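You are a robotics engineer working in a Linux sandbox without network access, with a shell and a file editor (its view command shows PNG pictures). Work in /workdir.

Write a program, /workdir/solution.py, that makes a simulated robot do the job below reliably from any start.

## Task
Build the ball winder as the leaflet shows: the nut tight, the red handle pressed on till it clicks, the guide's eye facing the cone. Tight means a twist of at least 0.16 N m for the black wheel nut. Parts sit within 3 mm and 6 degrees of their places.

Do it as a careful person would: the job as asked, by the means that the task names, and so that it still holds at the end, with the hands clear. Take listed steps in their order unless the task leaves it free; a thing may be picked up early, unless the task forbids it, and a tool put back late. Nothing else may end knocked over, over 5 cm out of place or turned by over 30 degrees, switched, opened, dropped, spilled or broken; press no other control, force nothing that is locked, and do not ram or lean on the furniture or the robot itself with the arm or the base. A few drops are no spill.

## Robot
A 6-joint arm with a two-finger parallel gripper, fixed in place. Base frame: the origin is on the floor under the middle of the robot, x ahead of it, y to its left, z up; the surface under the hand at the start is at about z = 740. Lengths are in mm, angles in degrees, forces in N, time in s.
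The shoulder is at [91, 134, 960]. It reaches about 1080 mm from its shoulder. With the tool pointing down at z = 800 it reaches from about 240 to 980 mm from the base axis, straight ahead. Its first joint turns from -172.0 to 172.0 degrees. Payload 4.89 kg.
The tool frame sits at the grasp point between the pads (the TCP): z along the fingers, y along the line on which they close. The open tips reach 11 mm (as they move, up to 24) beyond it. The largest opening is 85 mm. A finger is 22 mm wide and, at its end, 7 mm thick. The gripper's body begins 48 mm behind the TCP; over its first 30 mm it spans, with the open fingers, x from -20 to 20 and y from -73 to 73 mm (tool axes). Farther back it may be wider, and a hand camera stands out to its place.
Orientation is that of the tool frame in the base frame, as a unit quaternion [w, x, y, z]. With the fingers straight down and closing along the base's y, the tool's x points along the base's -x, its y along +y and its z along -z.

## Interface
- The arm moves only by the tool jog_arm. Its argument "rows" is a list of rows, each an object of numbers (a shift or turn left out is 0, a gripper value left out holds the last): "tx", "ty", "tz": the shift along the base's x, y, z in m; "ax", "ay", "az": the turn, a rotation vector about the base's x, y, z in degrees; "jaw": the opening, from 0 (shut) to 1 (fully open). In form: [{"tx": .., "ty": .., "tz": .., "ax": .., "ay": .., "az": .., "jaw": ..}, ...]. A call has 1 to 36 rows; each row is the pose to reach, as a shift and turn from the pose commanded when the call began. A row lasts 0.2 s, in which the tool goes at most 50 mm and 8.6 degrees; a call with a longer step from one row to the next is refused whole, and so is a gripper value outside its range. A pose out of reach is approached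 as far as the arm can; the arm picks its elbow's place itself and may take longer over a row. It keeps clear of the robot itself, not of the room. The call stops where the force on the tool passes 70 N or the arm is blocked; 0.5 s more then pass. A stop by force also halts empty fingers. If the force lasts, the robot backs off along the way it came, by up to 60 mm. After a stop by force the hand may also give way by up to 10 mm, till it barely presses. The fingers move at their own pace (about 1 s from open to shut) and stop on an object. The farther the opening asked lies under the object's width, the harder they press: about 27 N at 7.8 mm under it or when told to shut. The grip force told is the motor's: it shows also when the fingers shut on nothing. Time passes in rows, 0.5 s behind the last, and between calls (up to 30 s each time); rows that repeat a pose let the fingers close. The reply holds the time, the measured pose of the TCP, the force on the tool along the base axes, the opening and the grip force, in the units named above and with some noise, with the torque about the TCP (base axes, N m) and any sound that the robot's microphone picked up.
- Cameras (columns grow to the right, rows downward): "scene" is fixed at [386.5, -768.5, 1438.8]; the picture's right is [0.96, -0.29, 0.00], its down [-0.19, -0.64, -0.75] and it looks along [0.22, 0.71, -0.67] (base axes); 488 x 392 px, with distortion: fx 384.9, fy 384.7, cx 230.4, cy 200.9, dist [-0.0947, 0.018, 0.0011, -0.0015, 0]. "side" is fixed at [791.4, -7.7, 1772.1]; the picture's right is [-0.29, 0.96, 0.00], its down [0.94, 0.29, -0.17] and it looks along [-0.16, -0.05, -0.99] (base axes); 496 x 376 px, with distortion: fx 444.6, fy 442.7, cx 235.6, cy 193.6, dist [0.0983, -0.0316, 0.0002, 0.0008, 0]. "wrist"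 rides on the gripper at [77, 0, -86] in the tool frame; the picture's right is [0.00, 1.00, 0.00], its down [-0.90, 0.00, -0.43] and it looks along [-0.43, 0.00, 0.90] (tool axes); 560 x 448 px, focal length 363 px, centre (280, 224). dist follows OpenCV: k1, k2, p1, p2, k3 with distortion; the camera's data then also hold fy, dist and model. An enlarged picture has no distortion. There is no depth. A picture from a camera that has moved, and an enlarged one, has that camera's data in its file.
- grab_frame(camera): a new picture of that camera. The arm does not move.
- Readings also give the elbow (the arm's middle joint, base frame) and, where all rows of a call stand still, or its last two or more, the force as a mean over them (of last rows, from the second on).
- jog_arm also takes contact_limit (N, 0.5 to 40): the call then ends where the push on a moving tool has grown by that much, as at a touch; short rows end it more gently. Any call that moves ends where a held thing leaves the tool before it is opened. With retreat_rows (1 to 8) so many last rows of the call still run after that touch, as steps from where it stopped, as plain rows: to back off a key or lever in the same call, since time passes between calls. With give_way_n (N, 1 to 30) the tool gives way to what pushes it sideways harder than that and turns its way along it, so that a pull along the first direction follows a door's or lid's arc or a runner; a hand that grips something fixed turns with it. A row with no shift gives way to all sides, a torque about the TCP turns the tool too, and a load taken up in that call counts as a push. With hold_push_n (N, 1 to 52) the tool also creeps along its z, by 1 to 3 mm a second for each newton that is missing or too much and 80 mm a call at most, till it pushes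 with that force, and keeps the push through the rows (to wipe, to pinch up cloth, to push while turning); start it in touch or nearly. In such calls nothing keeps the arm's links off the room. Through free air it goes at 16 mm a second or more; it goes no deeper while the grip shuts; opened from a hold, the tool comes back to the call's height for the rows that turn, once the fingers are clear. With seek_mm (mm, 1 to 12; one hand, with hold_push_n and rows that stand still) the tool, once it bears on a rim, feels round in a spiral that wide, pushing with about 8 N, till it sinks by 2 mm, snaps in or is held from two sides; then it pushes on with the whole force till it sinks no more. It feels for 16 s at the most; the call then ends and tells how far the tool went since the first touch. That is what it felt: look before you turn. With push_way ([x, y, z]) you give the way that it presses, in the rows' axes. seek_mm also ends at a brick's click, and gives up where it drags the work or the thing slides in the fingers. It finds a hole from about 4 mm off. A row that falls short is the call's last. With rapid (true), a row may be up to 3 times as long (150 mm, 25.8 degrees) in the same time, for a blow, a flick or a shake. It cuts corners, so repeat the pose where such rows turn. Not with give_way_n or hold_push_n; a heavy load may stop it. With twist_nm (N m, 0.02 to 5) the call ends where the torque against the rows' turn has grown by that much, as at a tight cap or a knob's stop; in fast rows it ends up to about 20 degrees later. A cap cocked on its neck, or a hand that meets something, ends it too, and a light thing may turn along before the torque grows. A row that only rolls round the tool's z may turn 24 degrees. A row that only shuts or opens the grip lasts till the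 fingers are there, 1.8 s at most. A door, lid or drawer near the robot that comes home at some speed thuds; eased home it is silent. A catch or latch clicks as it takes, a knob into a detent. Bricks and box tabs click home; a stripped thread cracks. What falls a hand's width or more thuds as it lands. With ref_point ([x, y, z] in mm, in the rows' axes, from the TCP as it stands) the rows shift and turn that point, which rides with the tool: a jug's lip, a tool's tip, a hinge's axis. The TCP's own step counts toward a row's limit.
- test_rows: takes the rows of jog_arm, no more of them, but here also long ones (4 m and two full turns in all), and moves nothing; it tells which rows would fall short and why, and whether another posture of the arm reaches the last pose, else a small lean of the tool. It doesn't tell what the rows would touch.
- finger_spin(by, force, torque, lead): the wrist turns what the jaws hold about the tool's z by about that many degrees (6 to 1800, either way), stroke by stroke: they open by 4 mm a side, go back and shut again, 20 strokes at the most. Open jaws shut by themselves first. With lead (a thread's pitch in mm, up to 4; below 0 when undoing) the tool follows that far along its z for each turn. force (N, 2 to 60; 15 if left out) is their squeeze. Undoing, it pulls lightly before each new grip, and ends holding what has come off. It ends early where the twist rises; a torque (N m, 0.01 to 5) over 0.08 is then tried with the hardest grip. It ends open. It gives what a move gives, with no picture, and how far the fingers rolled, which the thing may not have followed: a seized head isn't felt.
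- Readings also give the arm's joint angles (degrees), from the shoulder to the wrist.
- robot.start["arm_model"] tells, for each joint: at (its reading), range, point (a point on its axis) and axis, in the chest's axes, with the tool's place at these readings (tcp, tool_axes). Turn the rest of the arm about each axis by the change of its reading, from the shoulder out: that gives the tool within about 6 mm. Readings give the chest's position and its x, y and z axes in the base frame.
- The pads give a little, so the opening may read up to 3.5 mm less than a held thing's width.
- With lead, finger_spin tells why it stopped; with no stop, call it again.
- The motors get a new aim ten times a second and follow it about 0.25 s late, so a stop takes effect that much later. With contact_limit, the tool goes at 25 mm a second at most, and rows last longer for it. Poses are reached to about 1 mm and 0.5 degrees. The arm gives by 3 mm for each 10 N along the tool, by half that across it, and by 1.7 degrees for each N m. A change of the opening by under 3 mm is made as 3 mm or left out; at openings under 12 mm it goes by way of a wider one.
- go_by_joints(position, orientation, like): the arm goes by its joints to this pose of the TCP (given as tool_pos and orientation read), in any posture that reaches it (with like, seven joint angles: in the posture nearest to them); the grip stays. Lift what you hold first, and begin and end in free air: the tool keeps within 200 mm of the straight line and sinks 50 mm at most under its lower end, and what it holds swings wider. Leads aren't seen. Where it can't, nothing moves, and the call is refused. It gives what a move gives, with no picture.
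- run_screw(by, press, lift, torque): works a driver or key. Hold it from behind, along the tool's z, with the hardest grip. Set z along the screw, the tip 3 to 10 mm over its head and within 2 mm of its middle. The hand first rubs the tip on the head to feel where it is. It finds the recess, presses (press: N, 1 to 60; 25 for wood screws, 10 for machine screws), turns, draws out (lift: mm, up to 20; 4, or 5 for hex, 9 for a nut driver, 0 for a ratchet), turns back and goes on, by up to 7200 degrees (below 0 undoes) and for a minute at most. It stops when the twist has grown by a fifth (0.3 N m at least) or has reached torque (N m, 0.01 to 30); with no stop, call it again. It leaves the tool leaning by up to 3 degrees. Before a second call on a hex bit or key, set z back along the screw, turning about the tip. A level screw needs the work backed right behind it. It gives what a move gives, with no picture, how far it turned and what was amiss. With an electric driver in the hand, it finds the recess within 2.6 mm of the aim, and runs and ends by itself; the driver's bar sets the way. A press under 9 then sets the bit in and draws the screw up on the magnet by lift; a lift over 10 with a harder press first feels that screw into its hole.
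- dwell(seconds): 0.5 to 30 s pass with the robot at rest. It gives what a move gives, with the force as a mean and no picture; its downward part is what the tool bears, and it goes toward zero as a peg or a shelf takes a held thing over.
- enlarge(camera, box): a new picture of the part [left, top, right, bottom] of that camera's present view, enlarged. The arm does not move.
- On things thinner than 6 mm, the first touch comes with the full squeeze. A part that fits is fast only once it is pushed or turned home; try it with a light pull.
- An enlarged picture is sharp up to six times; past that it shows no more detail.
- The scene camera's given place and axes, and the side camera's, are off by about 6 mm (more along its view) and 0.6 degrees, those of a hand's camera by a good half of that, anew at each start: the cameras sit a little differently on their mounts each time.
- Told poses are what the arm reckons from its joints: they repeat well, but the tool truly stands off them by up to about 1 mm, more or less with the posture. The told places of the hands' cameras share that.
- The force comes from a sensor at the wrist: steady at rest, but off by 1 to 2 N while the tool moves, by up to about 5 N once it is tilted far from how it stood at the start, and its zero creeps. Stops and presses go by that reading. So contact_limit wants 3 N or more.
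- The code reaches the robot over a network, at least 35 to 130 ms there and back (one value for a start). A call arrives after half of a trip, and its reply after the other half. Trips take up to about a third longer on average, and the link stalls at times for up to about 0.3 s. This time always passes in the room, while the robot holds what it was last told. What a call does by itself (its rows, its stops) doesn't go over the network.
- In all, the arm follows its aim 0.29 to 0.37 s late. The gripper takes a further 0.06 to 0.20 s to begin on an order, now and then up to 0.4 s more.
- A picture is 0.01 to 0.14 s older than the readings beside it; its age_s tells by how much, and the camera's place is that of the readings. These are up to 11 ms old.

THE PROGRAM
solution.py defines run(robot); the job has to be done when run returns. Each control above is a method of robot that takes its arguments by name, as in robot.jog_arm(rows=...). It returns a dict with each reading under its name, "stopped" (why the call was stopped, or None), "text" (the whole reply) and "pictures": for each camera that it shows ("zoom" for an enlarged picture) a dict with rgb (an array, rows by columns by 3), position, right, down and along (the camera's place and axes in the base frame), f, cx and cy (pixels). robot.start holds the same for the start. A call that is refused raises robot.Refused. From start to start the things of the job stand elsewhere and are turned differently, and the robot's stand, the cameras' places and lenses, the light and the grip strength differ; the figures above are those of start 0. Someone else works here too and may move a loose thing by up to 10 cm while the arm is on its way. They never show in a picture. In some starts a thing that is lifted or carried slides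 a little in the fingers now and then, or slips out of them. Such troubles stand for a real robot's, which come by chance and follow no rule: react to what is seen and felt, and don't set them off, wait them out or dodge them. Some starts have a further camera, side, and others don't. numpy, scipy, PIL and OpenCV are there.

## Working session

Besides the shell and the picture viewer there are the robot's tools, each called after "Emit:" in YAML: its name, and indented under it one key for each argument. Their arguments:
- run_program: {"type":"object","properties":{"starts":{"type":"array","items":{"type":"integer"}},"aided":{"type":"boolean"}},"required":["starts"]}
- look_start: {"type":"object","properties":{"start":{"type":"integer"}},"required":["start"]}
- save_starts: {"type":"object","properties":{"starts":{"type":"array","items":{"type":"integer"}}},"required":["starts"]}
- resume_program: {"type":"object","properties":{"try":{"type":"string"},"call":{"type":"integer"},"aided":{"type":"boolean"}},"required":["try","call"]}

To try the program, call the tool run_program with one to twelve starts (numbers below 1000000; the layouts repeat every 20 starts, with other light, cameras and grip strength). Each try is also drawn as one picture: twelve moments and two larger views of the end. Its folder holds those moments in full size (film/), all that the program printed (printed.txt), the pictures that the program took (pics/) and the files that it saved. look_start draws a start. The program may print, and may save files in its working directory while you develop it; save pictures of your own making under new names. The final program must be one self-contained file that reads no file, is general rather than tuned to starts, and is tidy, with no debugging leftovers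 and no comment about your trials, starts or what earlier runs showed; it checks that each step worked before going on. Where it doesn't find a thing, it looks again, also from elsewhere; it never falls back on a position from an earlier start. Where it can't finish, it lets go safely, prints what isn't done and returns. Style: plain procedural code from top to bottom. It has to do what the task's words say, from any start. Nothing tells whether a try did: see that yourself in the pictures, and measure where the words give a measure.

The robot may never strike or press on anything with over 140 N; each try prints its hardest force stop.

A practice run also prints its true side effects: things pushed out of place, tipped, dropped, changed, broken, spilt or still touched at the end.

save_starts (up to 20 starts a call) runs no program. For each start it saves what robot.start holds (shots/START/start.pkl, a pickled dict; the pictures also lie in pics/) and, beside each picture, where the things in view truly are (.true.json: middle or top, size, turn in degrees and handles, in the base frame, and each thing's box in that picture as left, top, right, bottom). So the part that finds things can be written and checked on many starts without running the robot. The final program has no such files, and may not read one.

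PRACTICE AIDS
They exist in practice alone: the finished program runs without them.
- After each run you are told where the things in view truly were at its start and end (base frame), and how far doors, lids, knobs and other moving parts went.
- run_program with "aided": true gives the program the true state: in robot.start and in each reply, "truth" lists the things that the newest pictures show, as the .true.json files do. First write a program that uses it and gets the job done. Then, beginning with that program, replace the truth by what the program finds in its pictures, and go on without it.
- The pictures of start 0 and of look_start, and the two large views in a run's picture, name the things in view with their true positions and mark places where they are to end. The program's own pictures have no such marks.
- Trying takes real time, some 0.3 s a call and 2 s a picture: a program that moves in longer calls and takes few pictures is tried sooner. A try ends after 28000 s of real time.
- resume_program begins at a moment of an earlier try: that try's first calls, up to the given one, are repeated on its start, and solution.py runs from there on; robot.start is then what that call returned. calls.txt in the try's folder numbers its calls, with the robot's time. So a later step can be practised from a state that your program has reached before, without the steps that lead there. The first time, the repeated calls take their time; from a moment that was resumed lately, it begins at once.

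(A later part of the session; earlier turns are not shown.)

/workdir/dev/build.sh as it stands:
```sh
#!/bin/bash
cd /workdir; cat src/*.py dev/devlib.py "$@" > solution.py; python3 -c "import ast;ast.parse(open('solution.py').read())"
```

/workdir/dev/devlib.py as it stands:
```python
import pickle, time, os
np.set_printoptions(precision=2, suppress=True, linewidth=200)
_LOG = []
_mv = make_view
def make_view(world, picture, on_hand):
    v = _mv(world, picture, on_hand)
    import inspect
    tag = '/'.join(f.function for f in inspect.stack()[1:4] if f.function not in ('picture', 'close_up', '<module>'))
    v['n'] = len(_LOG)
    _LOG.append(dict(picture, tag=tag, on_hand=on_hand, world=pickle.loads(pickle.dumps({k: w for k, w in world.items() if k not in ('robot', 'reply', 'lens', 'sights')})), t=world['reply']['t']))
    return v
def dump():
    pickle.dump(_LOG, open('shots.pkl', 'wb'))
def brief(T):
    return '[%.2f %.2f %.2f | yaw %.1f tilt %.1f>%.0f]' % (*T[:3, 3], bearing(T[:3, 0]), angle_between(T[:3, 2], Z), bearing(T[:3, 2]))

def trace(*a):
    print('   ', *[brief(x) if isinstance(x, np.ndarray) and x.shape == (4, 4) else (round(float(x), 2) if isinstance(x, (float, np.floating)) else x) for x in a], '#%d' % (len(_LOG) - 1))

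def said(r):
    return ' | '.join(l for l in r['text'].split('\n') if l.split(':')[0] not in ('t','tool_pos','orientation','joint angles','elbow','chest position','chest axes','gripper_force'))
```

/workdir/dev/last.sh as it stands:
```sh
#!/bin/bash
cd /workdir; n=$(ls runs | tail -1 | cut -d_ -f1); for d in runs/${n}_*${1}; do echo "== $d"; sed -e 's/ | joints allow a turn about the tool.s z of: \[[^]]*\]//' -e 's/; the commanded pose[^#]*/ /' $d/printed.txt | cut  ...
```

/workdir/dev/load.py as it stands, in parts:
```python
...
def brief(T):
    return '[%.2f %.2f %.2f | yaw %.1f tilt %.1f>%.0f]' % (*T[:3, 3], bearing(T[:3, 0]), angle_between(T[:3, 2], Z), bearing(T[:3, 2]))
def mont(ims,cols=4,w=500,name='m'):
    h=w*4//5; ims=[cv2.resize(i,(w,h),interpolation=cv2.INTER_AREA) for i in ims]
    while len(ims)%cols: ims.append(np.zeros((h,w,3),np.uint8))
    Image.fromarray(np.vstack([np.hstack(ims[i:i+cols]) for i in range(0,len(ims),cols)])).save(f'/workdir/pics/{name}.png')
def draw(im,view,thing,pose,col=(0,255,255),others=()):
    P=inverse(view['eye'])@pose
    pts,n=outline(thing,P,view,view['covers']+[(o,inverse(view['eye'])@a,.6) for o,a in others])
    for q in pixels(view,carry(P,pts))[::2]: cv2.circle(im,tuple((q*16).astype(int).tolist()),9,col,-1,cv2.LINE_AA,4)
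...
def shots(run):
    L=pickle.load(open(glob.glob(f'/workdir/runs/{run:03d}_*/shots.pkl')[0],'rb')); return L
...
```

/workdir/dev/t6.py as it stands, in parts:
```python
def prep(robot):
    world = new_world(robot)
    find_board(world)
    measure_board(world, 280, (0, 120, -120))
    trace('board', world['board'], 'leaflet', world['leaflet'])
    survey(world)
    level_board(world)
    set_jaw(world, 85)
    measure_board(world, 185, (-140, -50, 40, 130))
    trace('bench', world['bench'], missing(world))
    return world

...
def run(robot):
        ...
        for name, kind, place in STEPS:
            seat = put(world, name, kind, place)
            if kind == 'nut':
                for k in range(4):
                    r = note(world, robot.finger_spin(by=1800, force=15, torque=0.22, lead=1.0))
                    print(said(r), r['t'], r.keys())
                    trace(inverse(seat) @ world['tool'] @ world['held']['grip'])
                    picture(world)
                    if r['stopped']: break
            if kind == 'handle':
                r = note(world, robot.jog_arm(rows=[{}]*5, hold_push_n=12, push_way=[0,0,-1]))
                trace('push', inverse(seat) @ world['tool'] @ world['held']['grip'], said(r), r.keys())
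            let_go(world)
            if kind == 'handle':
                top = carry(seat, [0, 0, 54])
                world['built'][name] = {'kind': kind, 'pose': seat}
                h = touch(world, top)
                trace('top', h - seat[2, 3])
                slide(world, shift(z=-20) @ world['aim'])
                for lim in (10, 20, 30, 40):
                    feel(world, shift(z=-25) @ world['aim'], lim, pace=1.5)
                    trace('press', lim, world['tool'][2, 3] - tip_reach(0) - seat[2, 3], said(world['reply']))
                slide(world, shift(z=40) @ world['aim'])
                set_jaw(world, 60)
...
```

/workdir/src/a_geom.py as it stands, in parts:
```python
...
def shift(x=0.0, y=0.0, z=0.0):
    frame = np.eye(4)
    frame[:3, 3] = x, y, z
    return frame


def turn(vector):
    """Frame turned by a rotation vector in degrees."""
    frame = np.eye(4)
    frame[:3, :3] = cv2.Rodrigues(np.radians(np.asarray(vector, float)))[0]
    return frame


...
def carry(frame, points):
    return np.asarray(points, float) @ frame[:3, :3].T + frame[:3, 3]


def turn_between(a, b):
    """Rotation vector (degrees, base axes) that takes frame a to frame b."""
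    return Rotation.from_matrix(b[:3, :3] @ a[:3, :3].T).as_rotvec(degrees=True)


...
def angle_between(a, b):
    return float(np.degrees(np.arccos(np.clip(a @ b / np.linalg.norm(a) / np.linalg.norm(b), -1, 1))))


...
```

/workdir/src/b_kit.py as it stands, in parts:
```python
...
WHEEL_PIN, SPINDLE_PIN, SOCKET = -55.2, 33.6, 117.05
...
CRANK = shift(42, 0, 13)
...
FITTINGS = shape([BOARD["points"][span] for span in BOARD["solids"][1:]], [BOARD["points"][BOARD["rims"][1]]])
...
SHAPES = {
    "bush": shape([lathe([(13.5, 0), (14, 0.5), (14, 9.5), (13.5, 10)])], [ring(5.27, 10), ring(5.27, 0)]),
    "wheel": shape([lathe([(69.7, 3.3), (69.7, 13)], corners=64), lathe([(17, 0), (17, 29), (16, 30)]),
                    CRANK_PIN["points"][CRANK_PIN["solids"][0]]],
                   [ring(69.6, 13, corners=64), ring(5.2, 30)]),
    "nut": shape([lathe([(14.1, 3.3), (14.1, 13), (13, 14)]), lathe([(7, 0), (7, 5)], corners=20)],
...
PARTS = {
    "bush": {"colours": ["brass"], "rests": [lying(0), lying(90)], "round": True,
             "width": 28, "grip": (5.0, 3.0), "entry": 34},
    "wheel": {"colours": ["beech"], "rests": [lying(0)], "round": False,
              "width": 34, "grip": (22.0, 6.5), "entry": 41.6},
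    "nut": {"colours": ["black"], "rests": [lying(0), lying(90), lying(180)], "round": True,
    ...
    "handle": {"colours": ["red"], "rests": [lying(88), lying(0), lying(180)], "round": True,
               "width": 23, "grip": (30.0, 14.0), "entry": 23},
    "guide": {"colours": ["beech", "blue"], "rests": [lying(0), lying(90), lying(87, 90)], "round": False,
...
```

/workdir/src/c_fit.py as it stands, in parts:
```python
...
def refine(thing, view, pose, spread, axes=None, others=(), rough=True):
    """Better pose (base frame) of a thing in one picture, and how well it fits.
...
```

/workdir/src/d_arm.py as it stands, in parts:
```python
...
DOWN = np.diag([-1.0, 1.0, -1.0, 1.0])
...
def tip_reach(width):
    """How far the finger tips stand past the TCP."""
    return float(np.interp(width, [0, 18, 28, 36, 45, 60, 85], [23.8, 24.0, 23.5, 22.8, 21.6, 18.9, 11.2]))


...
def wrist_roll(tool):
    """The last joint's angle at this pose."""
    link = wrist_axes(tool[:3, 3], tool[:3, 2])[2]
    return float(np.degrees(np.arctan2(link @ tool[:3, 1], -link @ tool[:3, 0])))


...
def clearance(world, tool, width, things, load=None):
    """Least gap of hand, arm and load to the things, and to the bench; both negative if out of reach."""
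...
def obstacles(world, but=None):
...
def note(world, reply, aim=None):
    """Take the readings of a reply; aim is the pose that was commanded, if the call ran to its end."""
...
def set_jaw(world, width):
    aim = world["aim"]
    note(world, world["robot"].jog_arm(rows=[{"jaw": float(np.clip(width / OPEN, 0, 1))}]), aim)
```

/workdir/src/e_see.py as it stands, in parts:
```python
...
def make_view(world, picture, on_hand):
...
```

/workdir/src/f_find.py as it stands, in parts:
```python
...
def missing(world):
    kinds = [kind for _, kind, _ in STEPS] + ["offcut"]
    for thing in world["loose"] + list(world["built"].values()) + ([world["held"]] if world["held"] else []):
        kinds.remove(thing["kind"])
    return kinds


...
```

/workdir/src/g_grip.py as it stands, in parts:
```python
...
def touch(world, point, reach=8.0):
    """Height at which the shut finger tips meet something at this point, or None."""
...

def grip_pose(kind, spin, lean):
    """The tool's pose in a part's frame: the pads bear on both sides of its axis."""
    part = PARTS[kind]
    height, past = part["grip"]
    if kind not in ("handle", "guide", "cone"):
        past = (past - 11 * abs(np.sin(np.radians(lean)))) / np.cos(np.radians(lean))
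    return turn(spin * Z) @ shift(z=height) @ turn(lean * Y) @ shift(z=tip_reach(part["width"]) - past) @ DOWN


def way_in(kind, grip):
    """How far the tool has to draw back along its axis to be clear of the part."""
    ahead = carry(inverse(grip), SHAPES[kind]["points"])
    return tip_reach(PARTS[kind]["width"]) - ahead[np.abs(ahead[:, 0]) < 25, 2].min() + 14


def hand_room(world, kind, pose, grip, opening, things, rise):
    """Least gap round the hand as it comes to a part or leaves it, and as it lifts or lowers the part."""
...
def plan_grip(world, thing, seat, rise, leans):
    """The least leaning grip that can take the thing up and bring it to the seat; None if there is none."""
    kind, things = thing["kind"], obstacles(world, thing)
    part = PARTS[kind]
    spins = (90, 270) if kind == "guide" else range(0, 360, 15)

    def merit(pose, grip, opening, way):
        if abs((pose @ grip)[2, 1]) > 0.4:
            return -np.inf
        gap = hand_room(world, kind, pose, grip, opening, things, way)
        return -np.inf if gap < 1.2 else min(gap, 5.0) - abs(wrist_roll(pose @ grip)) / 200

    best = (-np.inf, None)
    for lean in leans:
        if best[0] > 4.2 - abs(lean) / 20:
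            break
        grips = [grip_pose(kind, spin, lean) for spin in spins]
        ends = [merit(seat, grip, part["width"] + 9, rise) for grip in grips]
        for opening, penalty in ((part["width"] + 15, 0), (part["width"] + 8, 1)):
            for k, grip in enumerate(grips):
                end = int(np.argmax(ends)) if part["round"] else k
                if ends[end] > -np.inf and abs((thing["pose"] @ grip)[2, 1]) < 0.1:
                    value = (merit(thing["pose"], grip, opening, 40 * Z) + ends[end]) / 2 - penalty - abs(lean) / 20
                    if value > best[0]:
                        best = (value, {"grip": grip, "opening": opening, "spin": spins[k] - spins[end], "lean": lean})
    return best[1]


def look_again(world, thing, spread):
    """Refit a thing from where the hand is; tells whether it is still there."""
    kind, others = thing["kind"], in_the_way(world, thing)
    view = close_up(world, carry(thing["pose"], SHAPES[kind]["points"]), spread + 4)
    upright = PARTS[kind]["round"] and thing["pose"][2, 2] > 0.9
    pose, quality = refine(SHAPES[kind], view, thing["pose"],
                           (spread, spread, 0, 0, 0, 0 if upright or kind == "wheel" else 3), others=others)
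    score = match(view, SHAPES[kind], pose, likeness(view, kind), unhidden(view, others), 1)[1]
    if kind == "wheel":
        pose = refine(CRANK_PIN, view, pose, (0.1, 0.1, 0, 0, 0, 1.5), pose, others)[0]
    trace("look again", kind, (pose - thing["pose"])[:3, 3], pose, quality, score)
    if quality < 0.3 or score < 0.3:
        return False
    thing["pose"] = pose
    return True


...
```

```bash
cd /workdir; dev/last.sh 0 900 | grep -v examined
```

```text
== runs/011_start0
    calibration [ 1.66 -3.55  5.34  0.08 -0.01 -0.01 -4.3   1.56  0.01] 0.94 4 #6
    board [736.00 -65.08 758.00 | yaw -0.1 tilt 0.0>-106] leaflet [903.04 -17.67 740.00 | yaw 5.5 tilt 0.0>-106] #6
    touch 758.44 [ 0.7 -0.5  0.8] #17
    calibration [ 1.33 -2.83  4.92  0.17  0.06  0.09 -0.06  0.17 -0.08] 0.95 8 #21
    bench 740.44 [] #21
    PLAN spindle's bush (43, 0, 0) 0.29 #21
    look again bush [-0.82 -0.52 -0.  ] [579.42 59.71 740.44 | yaw -0.0 tilt 0.0>-33] 0.99 0.94 #22
    gripped bush 27.6 26.6 [0.9 0.6 1.2] [0.28 0.12 25.38 | yaw 164.9 tilt 179.8>-8] #22
    in hand [-0.1   0.2   0.53] [-0.03  0.09  0.  ] 1.0 27.6 #23
    in hand [-0.29  0.2   0.75] [-0.08 -0.3   0.01] 1.0 27.6 #24
    board seen [0.03 0.22 0.  ] 0.72 #25
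    down True [-0.01 0.05 32.57 | yaw -0.2 tilt 0.0>-90] ft_force: [0.6, -0.6, 0.7] | moment: [0.11, 0.08, 0.0] | width: 27.6 | stopped in row 7: the force on the tool changed by as much as was asked #25
    seek [-1.15 0.10 -0.93 | yaw -0.2 tilt 0.8>-172] 8.3 ft_force: [1.3, 0.3, 0.7] | mean force: [-0.25, -0.26, 5.85] | moment: [0.0, 0.1, 0.02] | width: 27.6 | the tool went since the first touch: [-1.4, -0.1, -1.2] | stopped in row 1: it sank and bears again, or is held from two sides #25
    look again bush [-0.74 -0.04 -0.  ] [735.32 -31.36 758.44 | yaw -0.2 tilt 0.0>-110] 0.84 0.68 #26
    PLAN wheel's bush (43, 0, 0) 0.29 #26
    look again bush [-0.95  0.12 -0.  ] [584.21 -22.73 740.44 | yaw -0.0 tilt 0.0>79] 1.0 0.95 #27
    gripped bush 27.9 26.2 [0.4 0.5 0.8] [0.25 0.04 25.82 | yaw 165.1 tilt 179.7>-97] #27
    in hand [-0.29 -0.04  0.21] [0.06 0.1  0.01] 1.0 27.9 #28
    in hand [-0.55 -0.04  0.51] [ 0.03 -0.29  0.01] 1.0 27.9 #29
    board seen [ 0.23  0.12 -0.  ] 0.69 #30
    down True [-0.14 0.10 39.63 | yaw -0.3 tilt 0.0>166] ft_force: [0.5, -0.7, 1.1] | moment: [0.12, 0.14, 0.01] | width: 27.9 | stopped in row 4: the force on the tool changed by as much as was asked #30
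    seek [0.07 0.22 -1.88 | yaw -1.0 tilt 0.5>-174] 13.0 ft_force: [1.4, 0.1, 1.5] | mean force: [-0.55, 0.3, 6.88] | moment: [-0.06, 0.07, 0.0] | width: 27.6 | the tool went since the first touch: [-0.1, 0.0, -1.9] | stopped in row 1: it sank and bears again, or is held from two sides #30
    look again bush [-0.79  0.28 -0.  ] [734.98 -119.83 758.44 | yaw -0.2 tilt 0.0>-99] 0.82 0.7 #31
    PLAN wheel (49, 0, 0) 0.27 #31
    look again wheel [1.92 4.03 0.  ] [719.75 -278.89 740.44 | yaw -77.5 tilt 0.0>91] 0.08 0.04 #32
    TROUBLE the wheel is not where it was #32
    PLAN wheel (49, 0, 0) 0.26 #34
    look again wheel [-0.38  0.01 -0.  ] [661.57 -305.92 740.44 | yaw -76.7 tilt 0.0>7] 0.77 0.73 #35
    gripped wheel 34.1 26.6 [0.1 0.4 2.5] [0.01 -0.27 38.85 | yaw -134.7 tilt 180.0>84] #35
    in hand [-0.09 -0.21  0.58] [-0.02 -0.06 -0.01] 0.87 34.1 #36
    in hand [-0.18 -0.26  0.6 ] [-0.1  -0.   -0.01] 0.86 34.1 #37
    board seen [ 0.07 -0.29 -0.  ] 0.98 #38
    down True [-0.44 -0.13 -0.28 | yaw -0.1 tilt 0.2>158] ft_force: [-0.3, 0.8, 1.1] | moment: [-0.06, -0.02, 0.0] | width: 34.1 | stopped in row 18: the force on the tool changed by as much as was asked #38
    look again wheel [-0.17 -0.18 -0.  ] [735.60 -120.30 768.44 | yaw -90.0 tilt 0.0>-35] 0.89 0.72 #39
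    PLAN nut (43, -15, 0) 0.31 #39
    look again nut [-0.06 -0.87  0.  ] [547.35 -131.69 740.44 | yaw 0.0 tilt 0.0>51] 0.91 0.79 #40
    gripped nut 27.9 27.1 [1.2 0.  0.4] [0.23 0.21 27.53 | yaw 150.2 tilt 179.8>-150] #40
    in hand [-0.03  0.22  0.02] [-0.17 -0.12  0.  ] 0.94 27.9 #41
    in hand [-0.21  0.22  0.19] [-0.15 -0.27  0.01] 0.93 27.9 #42
    board seen [ 0.24  0.23 -0.  ] 0.73 #43
    down True [-0.00 -0.13 5.68 | yaw -0.2 tilt 0.3>-120] ft_force: [1.1, -0.2, 1.6] | moment: [-0.01, 0.1, 0.01] | width: 27.9 | stopped in row 7: the force on the tool changed by as much as was asked #43
ft_force: [1.1, 0.7, 0.6] | mean force: [1.02, 0.55, 0.71] | moment: [-0.1, 0.15, 0.0] | width: 42.0 | fingers rolled: 1060.0 | strokes: 7 241.1 dict_keys(['stopped', 'text', 't', 'tool_pos', 'orientation', 'ft_force', 'mean force', 'moment', 'width', 'gripper_force', 'joint angles', 'elbow', 'chest position', 'chest axes', 'fingers rolled', 'strokes', 'pictures'])
    [0.61 0.51 2.98 | yaw -160.5 tilt 0.6>155] #43
ft_force: [1.3, 0.1, 0.8] | mean force: [1.15, 0.0, 0.55] | moment: [-0.01, 0.19, 0.03] | width: 42.0 | fingers rolled: 900.0 | strokes: 6 303.2 dict_keys(['stopped', 'text', 't', 'tool_pos', 'orientation', 'ft_force', 'mean force', 'moment', 'width', 'gripper_force', 'joint angles', 'elbow', 'chest position', 'chest axes', 'fingers rolled', 'strokes', 'pictures'])
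    [0.01 -0.16 0.97 | yaw -160.5 tilt 1.0>102] #44
ft_force: [1.0, -0.6, 0.2] | mean force: [0.99, -0.79, 0.24] | moment: [0.09, 0.13, 0.01] | width: 41.6 | fingers rolled: 187.0 | strokes: 4 | stopped: the twist at the wrist rose to the torque asked for 337.5 dict_keys(['stopped', 'text', 't', 'tool_pos', 'orientation', 'ft_force', 'mean force', 'moment', 'width', 'gripper_force', 'joint angles', 'elbow', 'chest position', 'chest axes', 'fingers rolled', 'strokes', 'pictures'])
    [0.10 -0.42 0.99 | yaw -5.2 tilt 0.8>144] #45
    look again nut [-0.01  0.31  0.  ] [735.75 -119.81 799.74 | yaw -0.2 tilt 0.0>-114] 0.84 0.0 #47
    PLAN spindle (50.5, 0, 0) 0.25 #47
    look again spindle [-0.64 -0.18 -0.  ] [693.83 194.70 740.44 | yaw -46.9 tilt 0.0>-133] 0.86 0.64 #48
    gripped spindle 36.0 26.7 [0.5 0.  1.1] [0.24 -0.02 39.66 | yaw -180.0 tilt 179.9>-67] #48
    in hand [-0.4  -0.08  1.22] [-0.12  0.66  0.07] 0.96 36.0 #49
    in hand [-0.36 -0.06  1.24] [-0.1   0.8   0.04] 0.88 36.0 #50
    board seen [-0.23  0.38 -0.  ] 0.99 #51
    down True [0.10 -0.04 0.41 | yaw 0.0 tilt 0.1>154] ft_force: [0.6, 0.4, 2.0] | moment: [-0.07, 0.1, 0.01] | width: 36.0 | stopped in row 13: the force on the tool changed by as much as was asked #51
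    look again spindle [0.08 0.04 0.  ] [736.14 -31.28 768.44 | yaw 90.0 tilt 0.0>-179] 0.87 0.26 #52
    PLAN cone (49, -270, 0) 0.3 #52
    look again cone [-0.18 -1.05  0.  ] [776.16 204.34 740.44 | yaw -0.0 tilt 0.0>-49] 0.81 0.76 #53
    gripped cone 34.5 26.9 [1.2 0.4 0.6] [0.03 -0.37 57.55 | yaw 179.9 tilt 179.9>-90] #53
    in hand [ 1.06 -0.41 -1.13] [-0.16 -0.67  0.02] 0.75 34.5 #54
    in hand [ 1.22 -0.4  -1.03] [-0.07  0.59  0.03] 0.75 34.5 #55
    board seen [-0.1  -0.28 -0.  ] 0.79 #56
    down False [-0.36 -0.19 0.01 | yaw 0.0 tilt 0.3>156] ft_force: [0.8, 1.8, 4.3] | moment: [-0.08, 0.14, -0.03] | width: 34.5 #56
    look again cone [-0.53  0.1   0.  ] [735.53 -31.21 810.44 | yaw 89.8 tilt 20.0>90] 0.9 0.44 #57
    PLAN handle None 0.54 #57
Traceback (most recent call last):
  File "solution.py", line 1205, in run
    seat = put(world, name, kind, place)
  File "solution.py", line 1181, in put
    pick_up(world, thing, plan); break
    ~~~~~~~^^^^^^^^^^^^^^^^^^^^
  File "solution.py", line 1083, in pick_up
    kind, grip = thing["kind"], plan["grip"]
                                ~~~~^^^^^^^^
TypeError: 'NoneType' object is not subscriptable
```

```bash
cd /workdir; cat >> dev/load.py <<'E'
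def big(v,k=1.7):
    im=cv2.resize(v['rgb'],None,fx=k,fy=k,interpolation=cv2.INTER_CUBIC)
    return im,dict(v,f=v['f']*k,middle=(v['middle']+.5)*k-.5,size=v['size']*k)
def view_of(p):
    w=dict(p['world']); w['lens']={'f':363.,'middle':np.array([280.,224.]),'size':np.array([560,448])}; w.setdefault('looks',5); w.setdefault('offset',np.zeros(3))
    return make_view(w,p,p['on_hand']),w
def log(name): return pickle.load(open(f'/workdir/runs/{name}/shots.pkl','rb'))
E
cat > dev/o2.py <<'E'
exec(open('/workdir/dev/load.py').read())
L=log('011_start0')
ims=[]
for n in (22,26,31,27):
    v,w=view_of(L[n]); th=SHAPES['bush']
    t=[t for t in (w['loose'] if n in(22,27) else list(w['built'].values())[::-1]) if t['kind']=='bush'][0]
    oth=[(FITTINGS,w['board'])]
    p,q=refine(th,v,t['pose'],(1.5,1.5,0,0,0,0),others=oth)
    p2,q2=refine(th,v,t['pose'],(1.5,1.5,3,0,0,0),others=oth)
    print(n,brief(p),q,brief(p2),q2)
    im,v2=big(v)
    draw(im,v2,th,p,others=oth)
    if n in (26,31):
        draw(im,v2,FITTINGS,w['board'],(255,0,255),others=[(th,p)])
    ims.append(im)
mont(ims,2,952)
E
python3 dev/o2.py
```

```text
22 [579.42 59.71 740.44 | yaw -0.0 tilt 0.0>-34] 0.9875930521091811 [579.76 59.61 739.84 | yaw -0.0 tilt 0.0>-138] 0.9900744416873449
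26 [735.30 -31.36 758.44 | yaw -0.2 tilt 0.0>-97] 0.9900662251655629 [735.68 -31.46 757.76 | yaw -0.2 tilt 0.0>-110] 0.9895833333333334
31 [734.97 -119.83 758.44 | yaw -0.2 tilt 0.0>-99] 0.9900990099009901 [735.34 -119.93 757.77 | yaw -0.2 tilt 0.0>-109] 0.9931740614334471
27 [584.21 -22.73 740.44 | yaw -0.0 tilt 0.0>79] 0.9950372208436724 [584.58 -22.83 739.80 | yaw -0.0 tilt 0.0>102] 0.9925558312655087
```

View /workdir/pics/m.png

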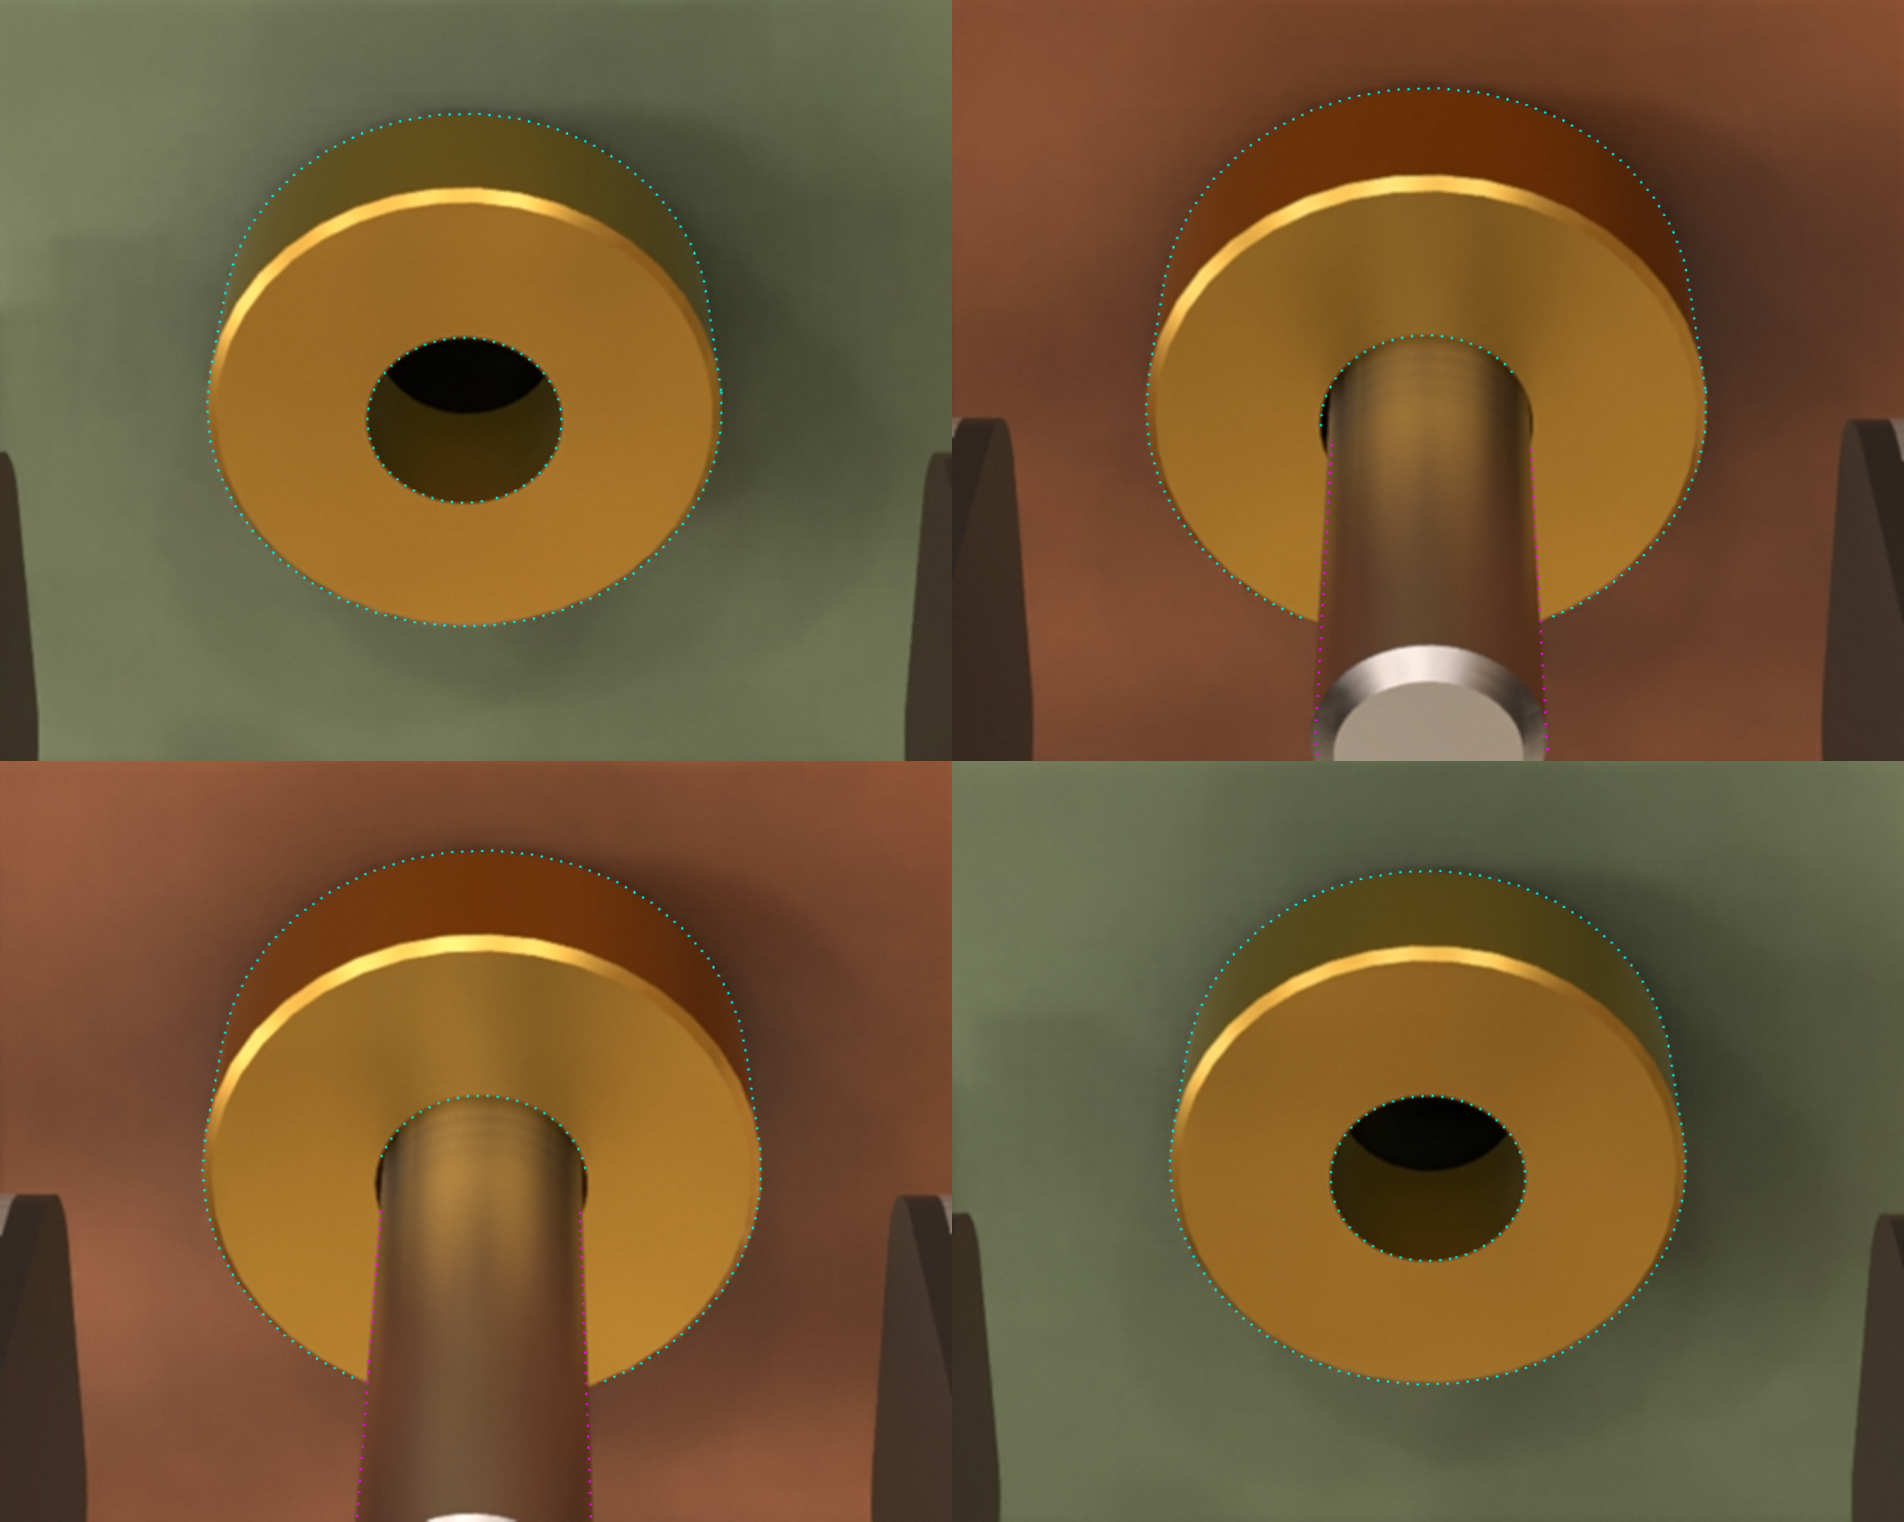

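```bash
cd /workdir; python3 - <<'E'
s=open('src/g_grip.py').read()
a=s.index('def grip_pose'); b=s.index('def way_in')
s=s[:a]+'''def grip_pose(thing, spin, lean):
    """The tool's pose in a part's frame: the pads bear on both sides of its axis, their corners clear below."""
    part, pose = PARTS[thing["kind"]], thing["pose"]
    height, past = part["grip"]
    below = carry(pose, height * Z)[2] - carry(pose, SHAPES[thing["kind"]]["points"])[:, 2].min() - 1.8
    slants = np.radians([abs(lean), abs(angle_between(pose[:3, 2], Z) - abs(lean))])
    past = ((np.array([past, below]) - 11 * np.sin(slants)) / np.maximum(np.cos(slants), 0.01)).min()
    if past < -1.5:
        return None
    return turn(spin * Z) @ shift(z=height) @ turn(lean * Y) @ shift(z=tip_reach(part["width"]) - past) @ DOWN


'''+s[b:]
a=s.index('    best = (-np.inf, None)\n    for lean'); b=s.index('def look_again')
s=s[:a]+'''    def cost(lean):
        return max(abs(lean), abs(angle_between(thing["pose"][:3, 2], Z) - abs(lean))) / 20

    best = (-np.inf, None)
    for lean in sorted(leans, key=cost):
        grips = [grip_pose(thing, spin, lean) for spin in spins]
        if grips[0] is None or best[0] > 4.5 - cost(lean):
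            continue
        ends = [merit(seat, grip, part["width"] + 9, rise) for grip in grips]
        for opening, penalty in ((part["width"] + 15, 0), (part["width"] + 8, 1)):
            for k, grip in enumerate(grips):
                end = int(np.argmax(ends)) if part["round"] else k
                if ends[end] > -np.inf and abs((thing["pose"] @ grip)[2, 1]) < 0.1:
                    value = (merit(thing["pose"], grip, opening, 40 * Z) + ends[end]) / 2 - penalty - cost(lean)
                    if value > best[0]:
                        best = (value, {"grip": grip, "opening": opening, "spin": spins[k] - spins[end], "lean": lean})
    return best[1]


'''+s[b:]
open('src/g_grip.py','w').write(s)
s=open('src/b_kit.py').read()
s=s.replace('''"width": 23, "grip": (30.0, 14.0)''','''"width": 22, "grip": (16.0, 12.0)''')
open('src/b_kit.py','w').write(s)
s=open('dev/t6.py').read()
s=s.replace('''    set_jaw(world, 85)
''','''    for p in ([0, SPINDLE_PIN, 34], [0, WHEEL_PIN, 51.6], [0, 70, 0], [100, 100, -18]):
        trace('height', p, touch(world, carry(world['board'], p)) - world['board'][2, 3])
    set_jaw(world, 85)
''')
s=s.replace('''                    if r['stopped']: break
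''','''                    if r['stopped']: break
                set_jaw(world, 0)
                r = note(world, robot.dwell(seconds=0.5)); trace('held', said(r)); t0 = world['tool']
                for k in range(6):
                    r = note(world, robot.jog_arm(rows=[{'az': -0.7 * j} for j in range(1, 5)], twist_nm=0.2))
                    trace('twist', turn_between(t0, world['tool']), said(r))
                    if r['stopped'] or abs(r['moment'][2]) > 0.2: break
''')
open('dev/t6.py','w').write(s)
E
dev/build.sh dev/t6.py
```

```text
(no output)
```

Emit:
run_program:
  starts: [0]

```text
start 0: the program crashed; ended at 407 s after 147 calls; force stops 0; side effects: none; picture: runs/012_start0/film.png
truly, at the start (base frame, mm): brass bush middle [578.0, 59.0, 745.0], turned 63.0 degrees; brass bush middle [583.0, -23.0, 745.0], turned -66.0 degrees; drive wheel middle [716.0, -284.0, 758.0], turned -77.0 degrees; slanted spindle head middle [692.0, 194.0, 776.0], turned 133.0 degrees; winding cone middle [774.0, 204.0, 783.0], turned -100.0 degrees; yarn guide middle [565.0, -362.0, 796.0], turned 37.0 degrees; black wheel nut middle [545.0, -132.0, 747.0], turned -123.0 degrees; red crank handle middle [509.0, -428.0, 752.0], turned -106.0 degrees; ball winder leaflet middle [991.0, -3.0, 873.0], turned -85.0 degrees
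truly, at the end (base frame, mm): brass bush middle [734.0, -31.0, 763.0], turned 63.0 degrees; brass bush middle [734.0, -120.0, 763.0], turned -65.0 degrees; drive wheel middle [734.0, -120.0, 786.0], turned -90.0 degrees; slanted spindle head middle [734.0, -32.0, 804.0], turned -90.0 degrees; winding cone middle [734.0, -17.0, 850.0], turned -101.0 degrees; yarn guide middle [565.0, -362.0, 796.0], turned 37.0 degrees; black wheel nut middle [734.0, -120.0, 806.0], turned -95.0 degrees; red crank handle middle [509.0, -428.0, 752.0], turned -106.0 degrees; ball winder leaflet middle [991.0, -3.0, 873.0], turned -85.0 degrees
force: [0.55, 0.41, -0.23] | moment: [-0.05, 0.08, -0.01] | width: 27.6 #43
    twist [-0.11  0.13 -2.07] ft_force: [0.3, 0.2, 0.1] | moment: [-0.06, 0.08, 0.04] | width: 27.6 | joints allow a turn about the tool's z of: [180.0, -170.0] | stopped in row 4: the torque grew by the amount asked; the commanded pose is now the measured one #43
    look again nut [0.05 0.17 0.  ] [735.89 -120.00 799.85 | yaw -0.0 tilt 0.0>-91] 0.82 0.0 #44
    PLAN spindle (50.5, 0, 0) 0.28 #44
    look again spindle [-0.37 -0.28 -0.  ] [693.63 194.54 740.55 | yaw -46.6 tilt 0.0>-112] 0.86 0.64 #45
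    gripped spindle 36.0 26.7 [0.2 0.2 0.5] [-0.26 0.03 39.73 | yaw -179.9 tilt 179.7>23] #45
    in hand [-0.65 -0.    1.19] [-0.09  0.6   0.11] 0.97 36.0 #46
    in hand [-0.53  0.06  1.13] [-0.12  0.76  0.09] 0.93 36.0 #47
    board seen [ 0.15  0.13 -0.  ] 0.99 #48
    down False [-0.23 -0.29 0.12 | yaw 0.3 tilt 0.1>38] ft_force: [-0.3, -0.2, 5.0] | moment: [0.06, 0.17, 0.03] | width: 36.0 | joints allow a turn about the tool's z of: [280.0, -70.0] #48
    look again spindle [0.54 0.04 0.  ] [736.39 -31.33 768.55 | yaw 90.4 tilt 0.0>-173] 0.86 0.17 #49
    PLAN cone (49, -270, 0) 0.29 #49
    look again cone [ 0.47 -1.12  0.  ] [776.32 204.39 740.55 | yaw -0.0 tilt 0.0>-32] 0.85 0.76 #50
    gripped cone 34.5 26.5 [0.8 0.  0.6] [0.05 -0.51 57.57 | yaw 179.7 tilt 179.9>180] #50
    in hand [ 0.9  -0.6  -1.27] [-0.09 -0.29  0.01] 0.79 34.5 #51
    in hand [ 1.08 -0.58 -1.08] [0.11 0.44 0.05] 0.78 34.5 #52
    board seen [ 0.32 -0.09 -0.  ] 0.8 #53
    down False [0.02 -0.34 -0.05 | yaw -0.1 tilt 0.1>-65] ft_force: [1.6, 2.0, 3.8] | moment: [-0.05, 0.13, -0.03] | width: 34.5 | joints allow a turn about the tool's z of: [180.0, -170.0] #53
    look again cone [-0.12 -0.47  0.  ] [735.74 -31.84 810.55 | yaw 90.0 tilt 20.0>90] 0.92 0.43 #54
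    PLAN handle None 0.38 #54
Traceback (most recent call last):
  File "solution.py", line 1213, in run
    seat = put(world, name, kind, place)
  File "solution.py", line 1189, in put
    pick_up(world, thing, plan); break
    ~~~~~~~^^^^^^^^^^^^^^^^^^^^
  File "solution.py", line 1089, in pick_up
    kind, grip = thing["kind"], plan["grip"]
                                ~~~~^^^^^^^^
TypeError: 'NoneType' object is not subscriptable
```

```bash
cd /workdir; dev/last.sh 0 500 | grep -v -e examined -e 'board seen' -e '    touch'
```

```text
== runs/012_start0
    calibration [ 1.63 -3.59  5.4   0.08 -0.01 -0.09 -4.24  1.5   0.09] 0.97 4 #6
    board [736.07 -65.07 758.00 | yaw -0.0 tilt 0.0>-78] leaflet [903.56 -16.28 740.00 | yaw 5.3 tilt 0.0>-78] #6
    height [0, 33.6, 34] 34.0 #17
    height [0, -55.2, 51.6] 52.9 #17
    height [0, 70, 0] 0.1 #17
    height [100, 100, -18] -18.0 #17
    calibration [ 1.2  -2.7   4.83  0.19  0.06 -0.09 -0.22  0.11  0.  ] 0.96 8 #21
    bench 740.55 [] #21
    PLAN spindle's bush (43, 0, 0) 0.35 #21
    look again bush [-0.4  -0.35 -0.  ] [579.55 59.70 740.55 | yaw -0.0 tilt 0.0>-23] 0.99 0.94 #22
    gripped bush 27.6 26.2 [0.8 0.5 1.2] [0.13 -0.13 25.70 | yaw 164.7 tilt 179.6>11] #22
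    in hand [-0.06 -0.09  0.4 ] [0.03 0.08 0.  ] 1.0 27.6 #23
    in hand [-0.27 -0.08  0.64] [-0.02 -0.31  0.  ] 1.0 27.6 #24
    down False [0.02 0.20 0.18 | yaw 0.0 tilt 0.1>172] ft_force: [0.6, 0.4, 5.7] | moment: [-0.02, 0.22, 0.0] | width: 27.6 #25
    look again bush [ 0.03 -0.03 -0.  ] [735.88 -31.40 758.55 | yaw -0.0 tilt 0.0>-69] 0.82 0.68 #26
    PLAN wheel's bush (43, 0, 0) 0.34 #26
    look again bush [ 0.18  0.13 -0.  ] [584.78 -22.89 740.55 | yaw -0.0 tilt 0.0>87] 0.99 0.94 #27
    gripped bush 27.9 26.9 [0.6 0.3 1. ] [0.13 -0.09 25.80 | yaw 165.2 tilt 179.7>109] #27
    in hand [ 0.32 -0.03  0.19] [-0.02  0.16  0.01] 1.0 27.9 #28
    in hand [ 0.09 -0.04  0.46] [-0.03 -0.19  0.  ] 1.0 27.9 #29
    down False [0.67 -0.00 -0.01 | yaw 0.0 tilt 0.3>146] ft_force: [-0.7, 0.2, 4.7] | moment: [-0.01, 0.04, -0.01] | width: 27.9 #30
    look again bush [ 0.13  0.27 -0.  ] [735.97 -119.90 758.55 | yaw -0.0 tilt 0.0>-75] 0.82 0.68 #31
    PLAN wheel (49, 0, 0) 0.33 #31
    look again wheel [-0.82 -0.49 -0.  ] [717.19 -283.47 740.55 | yaw -76.5 tilt 0.0>53] 0.69 0.71 #32
    gripped wheel 34.1 26.5 [ 0.4 -0.1  3.1] [0.72 0.17 38.25 | yaw -134.8 tilt 179.7>61] #32
    in hand [-0.33 -0.42  0.66] [ 0.09 -0.1  -0.01] 0.87 34.1 #33
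    in hand [-0.44 -0.51  0.72] [-0.04 -0.1  -0.03] 0.85 34.1 #34
    down True [-0.39 -0.09 -0.29 | yaw -0.1 tilt 0.2>57] ft_force: [-0.1, 0.5, 1.1] | moment: [-0.03, 0.02, 0.0] | width: 34.1 | stopped in row 18: the force on the tool changed by as much as was asked #35
    look again wheel [-0.22 -0.2  -0.  ] [735.63 -120.37 768.55 | yaw -89.8 tilt 0.0>-3] 0.72 0.72 #36
    PLAN nut (43, -15, 0) 0.35 #36
    look again nut [ 0.03 -0.86  0.  ] [547.43 -131.90 740.55 | yaw 0.0 tilt 0.0>56] 0.92 0.8 #37
    gripped nut 27.9 27.0 [ 0.3 -0.3  1.2] [-0.09 0.17 28.09 | yaw 150.3 tilt 179.7>12] #37
    in hand [0.26 0.11 0.12] [0.01 0.05 0.  ] 0.92 27.9 #38
    in hand [0.12 0.1  0.29] [-0.02 -0.1   0.  ] 0.93 27.9 #39
    down True [0.26 -0.18 5.83 | yaw -0.3 tilt 0.2>0] ft_force: [0.7, -1.0, 1.7] | moment: [0.12, 0.09, 0.04] | width: 27.9 | stopped in row 7: the force on the tool changed by as much as was asked #40
ft_force: [0.9, -0.3, 0.4] | mean force: [0.93, -0.22, 0.48] | moment: [0.03, 0.13, 0.01] | width: 42.0 | fingers rolled: 1060.0 | strokes: 7 248.9 dict_keys(['stopped', 'text', 't', 'tool_pos', 'orientation', 'ft_force', 'mean force', 'moment', 'width', 'gripper_force', 'joint angles', 'elbow', 'chest position', 'chest axes', 'fingers rolled', 'strokes', 'pictures'])
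    [-0.45 -0.12 3.74 | yaw -159.5 tilt 0.6>65] #40
ft_force: [0.2, 0.3, 0.6] | mean force: [-0.08, 0.15, 0.43] | moment: [-0.03, 0.02, 0.02] | width: 42.0 | fingers rolled: 900.0 | strokes: 6 310.7 dict_keys(['stopped', 'text', 't', 'tool_pos', 'orientation', 'ft_force', 'mean force', 'moment', 'width', 'gripper_force', 'joint angles', 'elbow', 'chest position', 'chest axes', 'fingers rolled', 'strokes', 'pictures'])
    [-0.07 0.48 1.28 | yaw -159.3 tilt 0.5>-53] #41
ft_force: [0.6, 0.3, -0.5] | mean force: [0.58, 0.45, -0.38] | moment: [-0.04, 0.08, 0.0] | width: 41.6 | fingers rolled: 187.0 | strokes: 4 | stopped: the twist at the wrist rose to the torque asked for 344.8 dict_keys(['stopped', 'text', 't', 'tool_pos', 'orientation', 'ft_force', 'mean force', 'moment', 'width', 'gripper_force', 'joint angles', 'elbow', 'chest position', 'chest axes', 'fingers rolled', 'strokes', 'pictures'])
    [0.03 0.03 1.37 | yaw 0.3 tilt 0.8>11] #42
    held ft_force: [0.6, 0.4, -0.3] | mean force: [0.55, 0.41, -0.23] | moment: [-0.05, 0.08, -0.01] | width: 27.6 #43
    twist [-0.11  0.13 -2.07] ft_force: [0.3, 0.2, 0.1] | moment: [-0.06, 0.08, 0.04] | width: 27.6 | stopped in row 4: the torque grew by the amount asked #43
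    look again nut [0.05 0.17 0.  ] [735.89 -120.00 799.85 | yaw -0.0 tilt 0.0>-91] 0.82 0.0 #44
    PLAN spindle (50.5, 0, 0) 0.28 #44
    look again spindle [-0.37 -0.28 -0.  ] [693.63 194.54 740.55 | yaw -46.6 tilt 0.0>-112] 0.86 0.64 #45
    gripped spindle 36.0 26.7 [0.2 0.2 0.5] [-0.26 0.03 39.73 | yaw -179.9 tilt 179.7>23] #45
    in hand [-0.65 -0.    1.19] [-0.09  0.6   0.11] 0.97 36.0 #46
    in hand [-0.53  0.06  1.13] [-0.12  0.76  0.09] 0.93 36.0 #47
    down False [-0.23 -0.29 0.12 | yaw 0.3 tilt 0.1>38] ft_force: [-0.3, -0.2, 5.0] | moment: [0.06, 0.17, 0.03] | width: 36.0 #48
    look again spindle [0.54 0.04 0.  ] [736.39 -31.33 768.55 | yaw 90.4 tilt 0.0>-173] 0.86 0.17 #49
    PLAN cone (49, -270, 0) 0.29 #49
    look again cone [ 0.47 -1.12  0.  ] [776.32 204.39 740.55 | yaw -0.0 tilt 0.0>-32] 0.85 0.76 #50
    gripped cone 34.5 26.5 [0.8 0.  0.6] [0.05 -0.51 57.57 | yaw 179.7 tilt 179.9>180] #50
    in hand [ 0.9  -0.6  -1.27] [-0.09 -0.29  0.01] 0.79 34.5 #51
    in hand [ 1.08 -0.58 -1.08] [0.11 0.44 0.05] 0.78 34.5 #52
    down False [0.02 -0.34 -0.05 | yaw -0.1 tilt 0.1>-65] ft_force: [1.6, 2.0, 3.8] | moment: [-0.05, 0.13, -0.03] | width: 34.5 #53
    look again cone [-0.12 -0.47  0.  ] [735.74 -31.84 810.55 | yaw 90.0 tilt 20.0>90] 0.92 0.43 #54
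    PLAN handle None 0.38 #54
Traceback (most recent call last):
  File "solution.py", line 1213, in run
    seat = put(world, name, kind, place)
  File "solution.py", line 1189, in put
    pick_up(world, thing, plan); break
    ~~~~~~~^^^^^^^^^^^^^^^^^^^^
  File "solution.py", line 1089, in pick_up
    kind, grip = thing["kind"], plan["grip"]
                                ~~~~^^^^^^^^
TypeError: 'NoneType' object is not subscriptable
```

```bash
cd /workdir; cat > dev/o4.py <<'E'
exec(open('/workdir/dev/load.py').read())
L=log('012_start0'); v,w=view_of(L[54])
th=[t for t in w['loose'] if t['kind']=='handle'][0]; seat=w['built']['wheel']['pose']@CRANK
things=obstacles(w,th); print(brief(th['pose']),missing(w))
for lean in (30,45,-45,60):
  for spin in (0,180):
    g=grip_pose(th,spin,lean)
    if g is None: print(lean,None); continue
    own=things+[(SHAPES['handle'],th['pose'])]
    print(lean,spin,brief(th['pose']@g),round(wrist_roll(th['pose']@g)),clearance(w,th['pose']@g,37,own),hand_room(w,'handle',th['pose'],g,37,things,40*Z), [round(hand_room(w,'handle',seat,grip_pose(th,s,lean),31,things,40*Z),1) for s in range(0,360,30)])
E
python3 dev/o4.py
```

```text
[485.67 -425.32 751.58 | yaw -5.7 tilt 88.0>-6] []
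30 0 [521.74 -428.91 741.37 | yaw -5.7 tilt 62.0>174] 20 (-100.0, -100.0) -1.0 [np.float64(3.8), np.float64(3.8), np.float64(3.8), -1.0, -1.0, -1.0, np.float64(3.8), -1.0, -1.0, -1.0, np.float64(3.8), np.float64(3.8)]
30 180 [520.94 -428.83 764.29 | yaw -5.7 tilt 122.0>174] 158 (np.float64(-19.126975879389988), np.float64(-19.609844475978548)) -1.0 [np.float64(3.8), np.float64(3.8), np.float64(3.8), -1.0, -1.0, -1.0, np.float64(3.8), -1.0, -1.0, -1.0, np.float64(3.8), np.float64(3.8)]
45 0 [516.63 -428.40 738.03 | yaw -5.7 tilt 47.0>174] 29 (-100.0, -100.0) -1.0 [np.float64(4.5), np.float64(4.4), -100.0, -1.0, -1.0, -1.0, -1.0, -1.0, -1.0, -1.0, np.float64(4.4), np.float64(4.4)]
45 180 [515.62 -428.30 767.26 | yaw -5.7 tilt 137.0>174] 148 (np.float64(-5.952715852731989), np.float64(3.455571640786502)) -1.0 [np.float64(4.5), np.float64(4.4), -100.0, -1.0, -1.0, -1.0, -1.0, -1.0, -1.0, -1.0, np.float64(4.4), np.float64(4.4)]
-45 0 [515.62 -428.30 767.26 | yaw 174.3 tilt 137.0>174] -32 (np.float64(-5.952715852731989), np.float64(3.455571640786502)) -1.0 [-1.0, -1.0, -1.0, -1.0, np.float64(4.4), np.float64(4.4), np.float64(4.5), np.float64(4.4), -1.0, -1.0, -1.0, -1.0]
-45 180 [516.63 -428.40 738.03 | yaw 174.3 tilt 47.0>174] -151 (-100.0, -100.0) -1.0 [-1.0, -1.0, -1.0, -1.0, np.float64(4.4), np.float64(4.4), np.float64(4.5), np.float64(4.4), -1.0, -1.0, -1.0, -1.0]
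60 0 [511.53 -427.89 736.15 | yaw -5.7 tilt 32.0>174] 38 (-100.0, -100.0) -1.0 [np.float64(4.4), -100.0, -1.0, -1.0, -1.0, -1.0, -1.0, -1.0, -1.0, -1.0, np.float64(4.4), np.float64(4.4)]
60 180 [510.39 -427.78 768.78 | yaw -5.7 tilt 152.0>174] 140 (np.float64(0.8704294077445862), np.float64(3.7579922410466224)) -1.0863286737847204 [np.float64(4.4), -100.0, -1.0, -1.0, -1.0, -1.0, -1.0, -1.0, -1.0, -1.0, np.float64(4.4), np.float64(4.4)]
```

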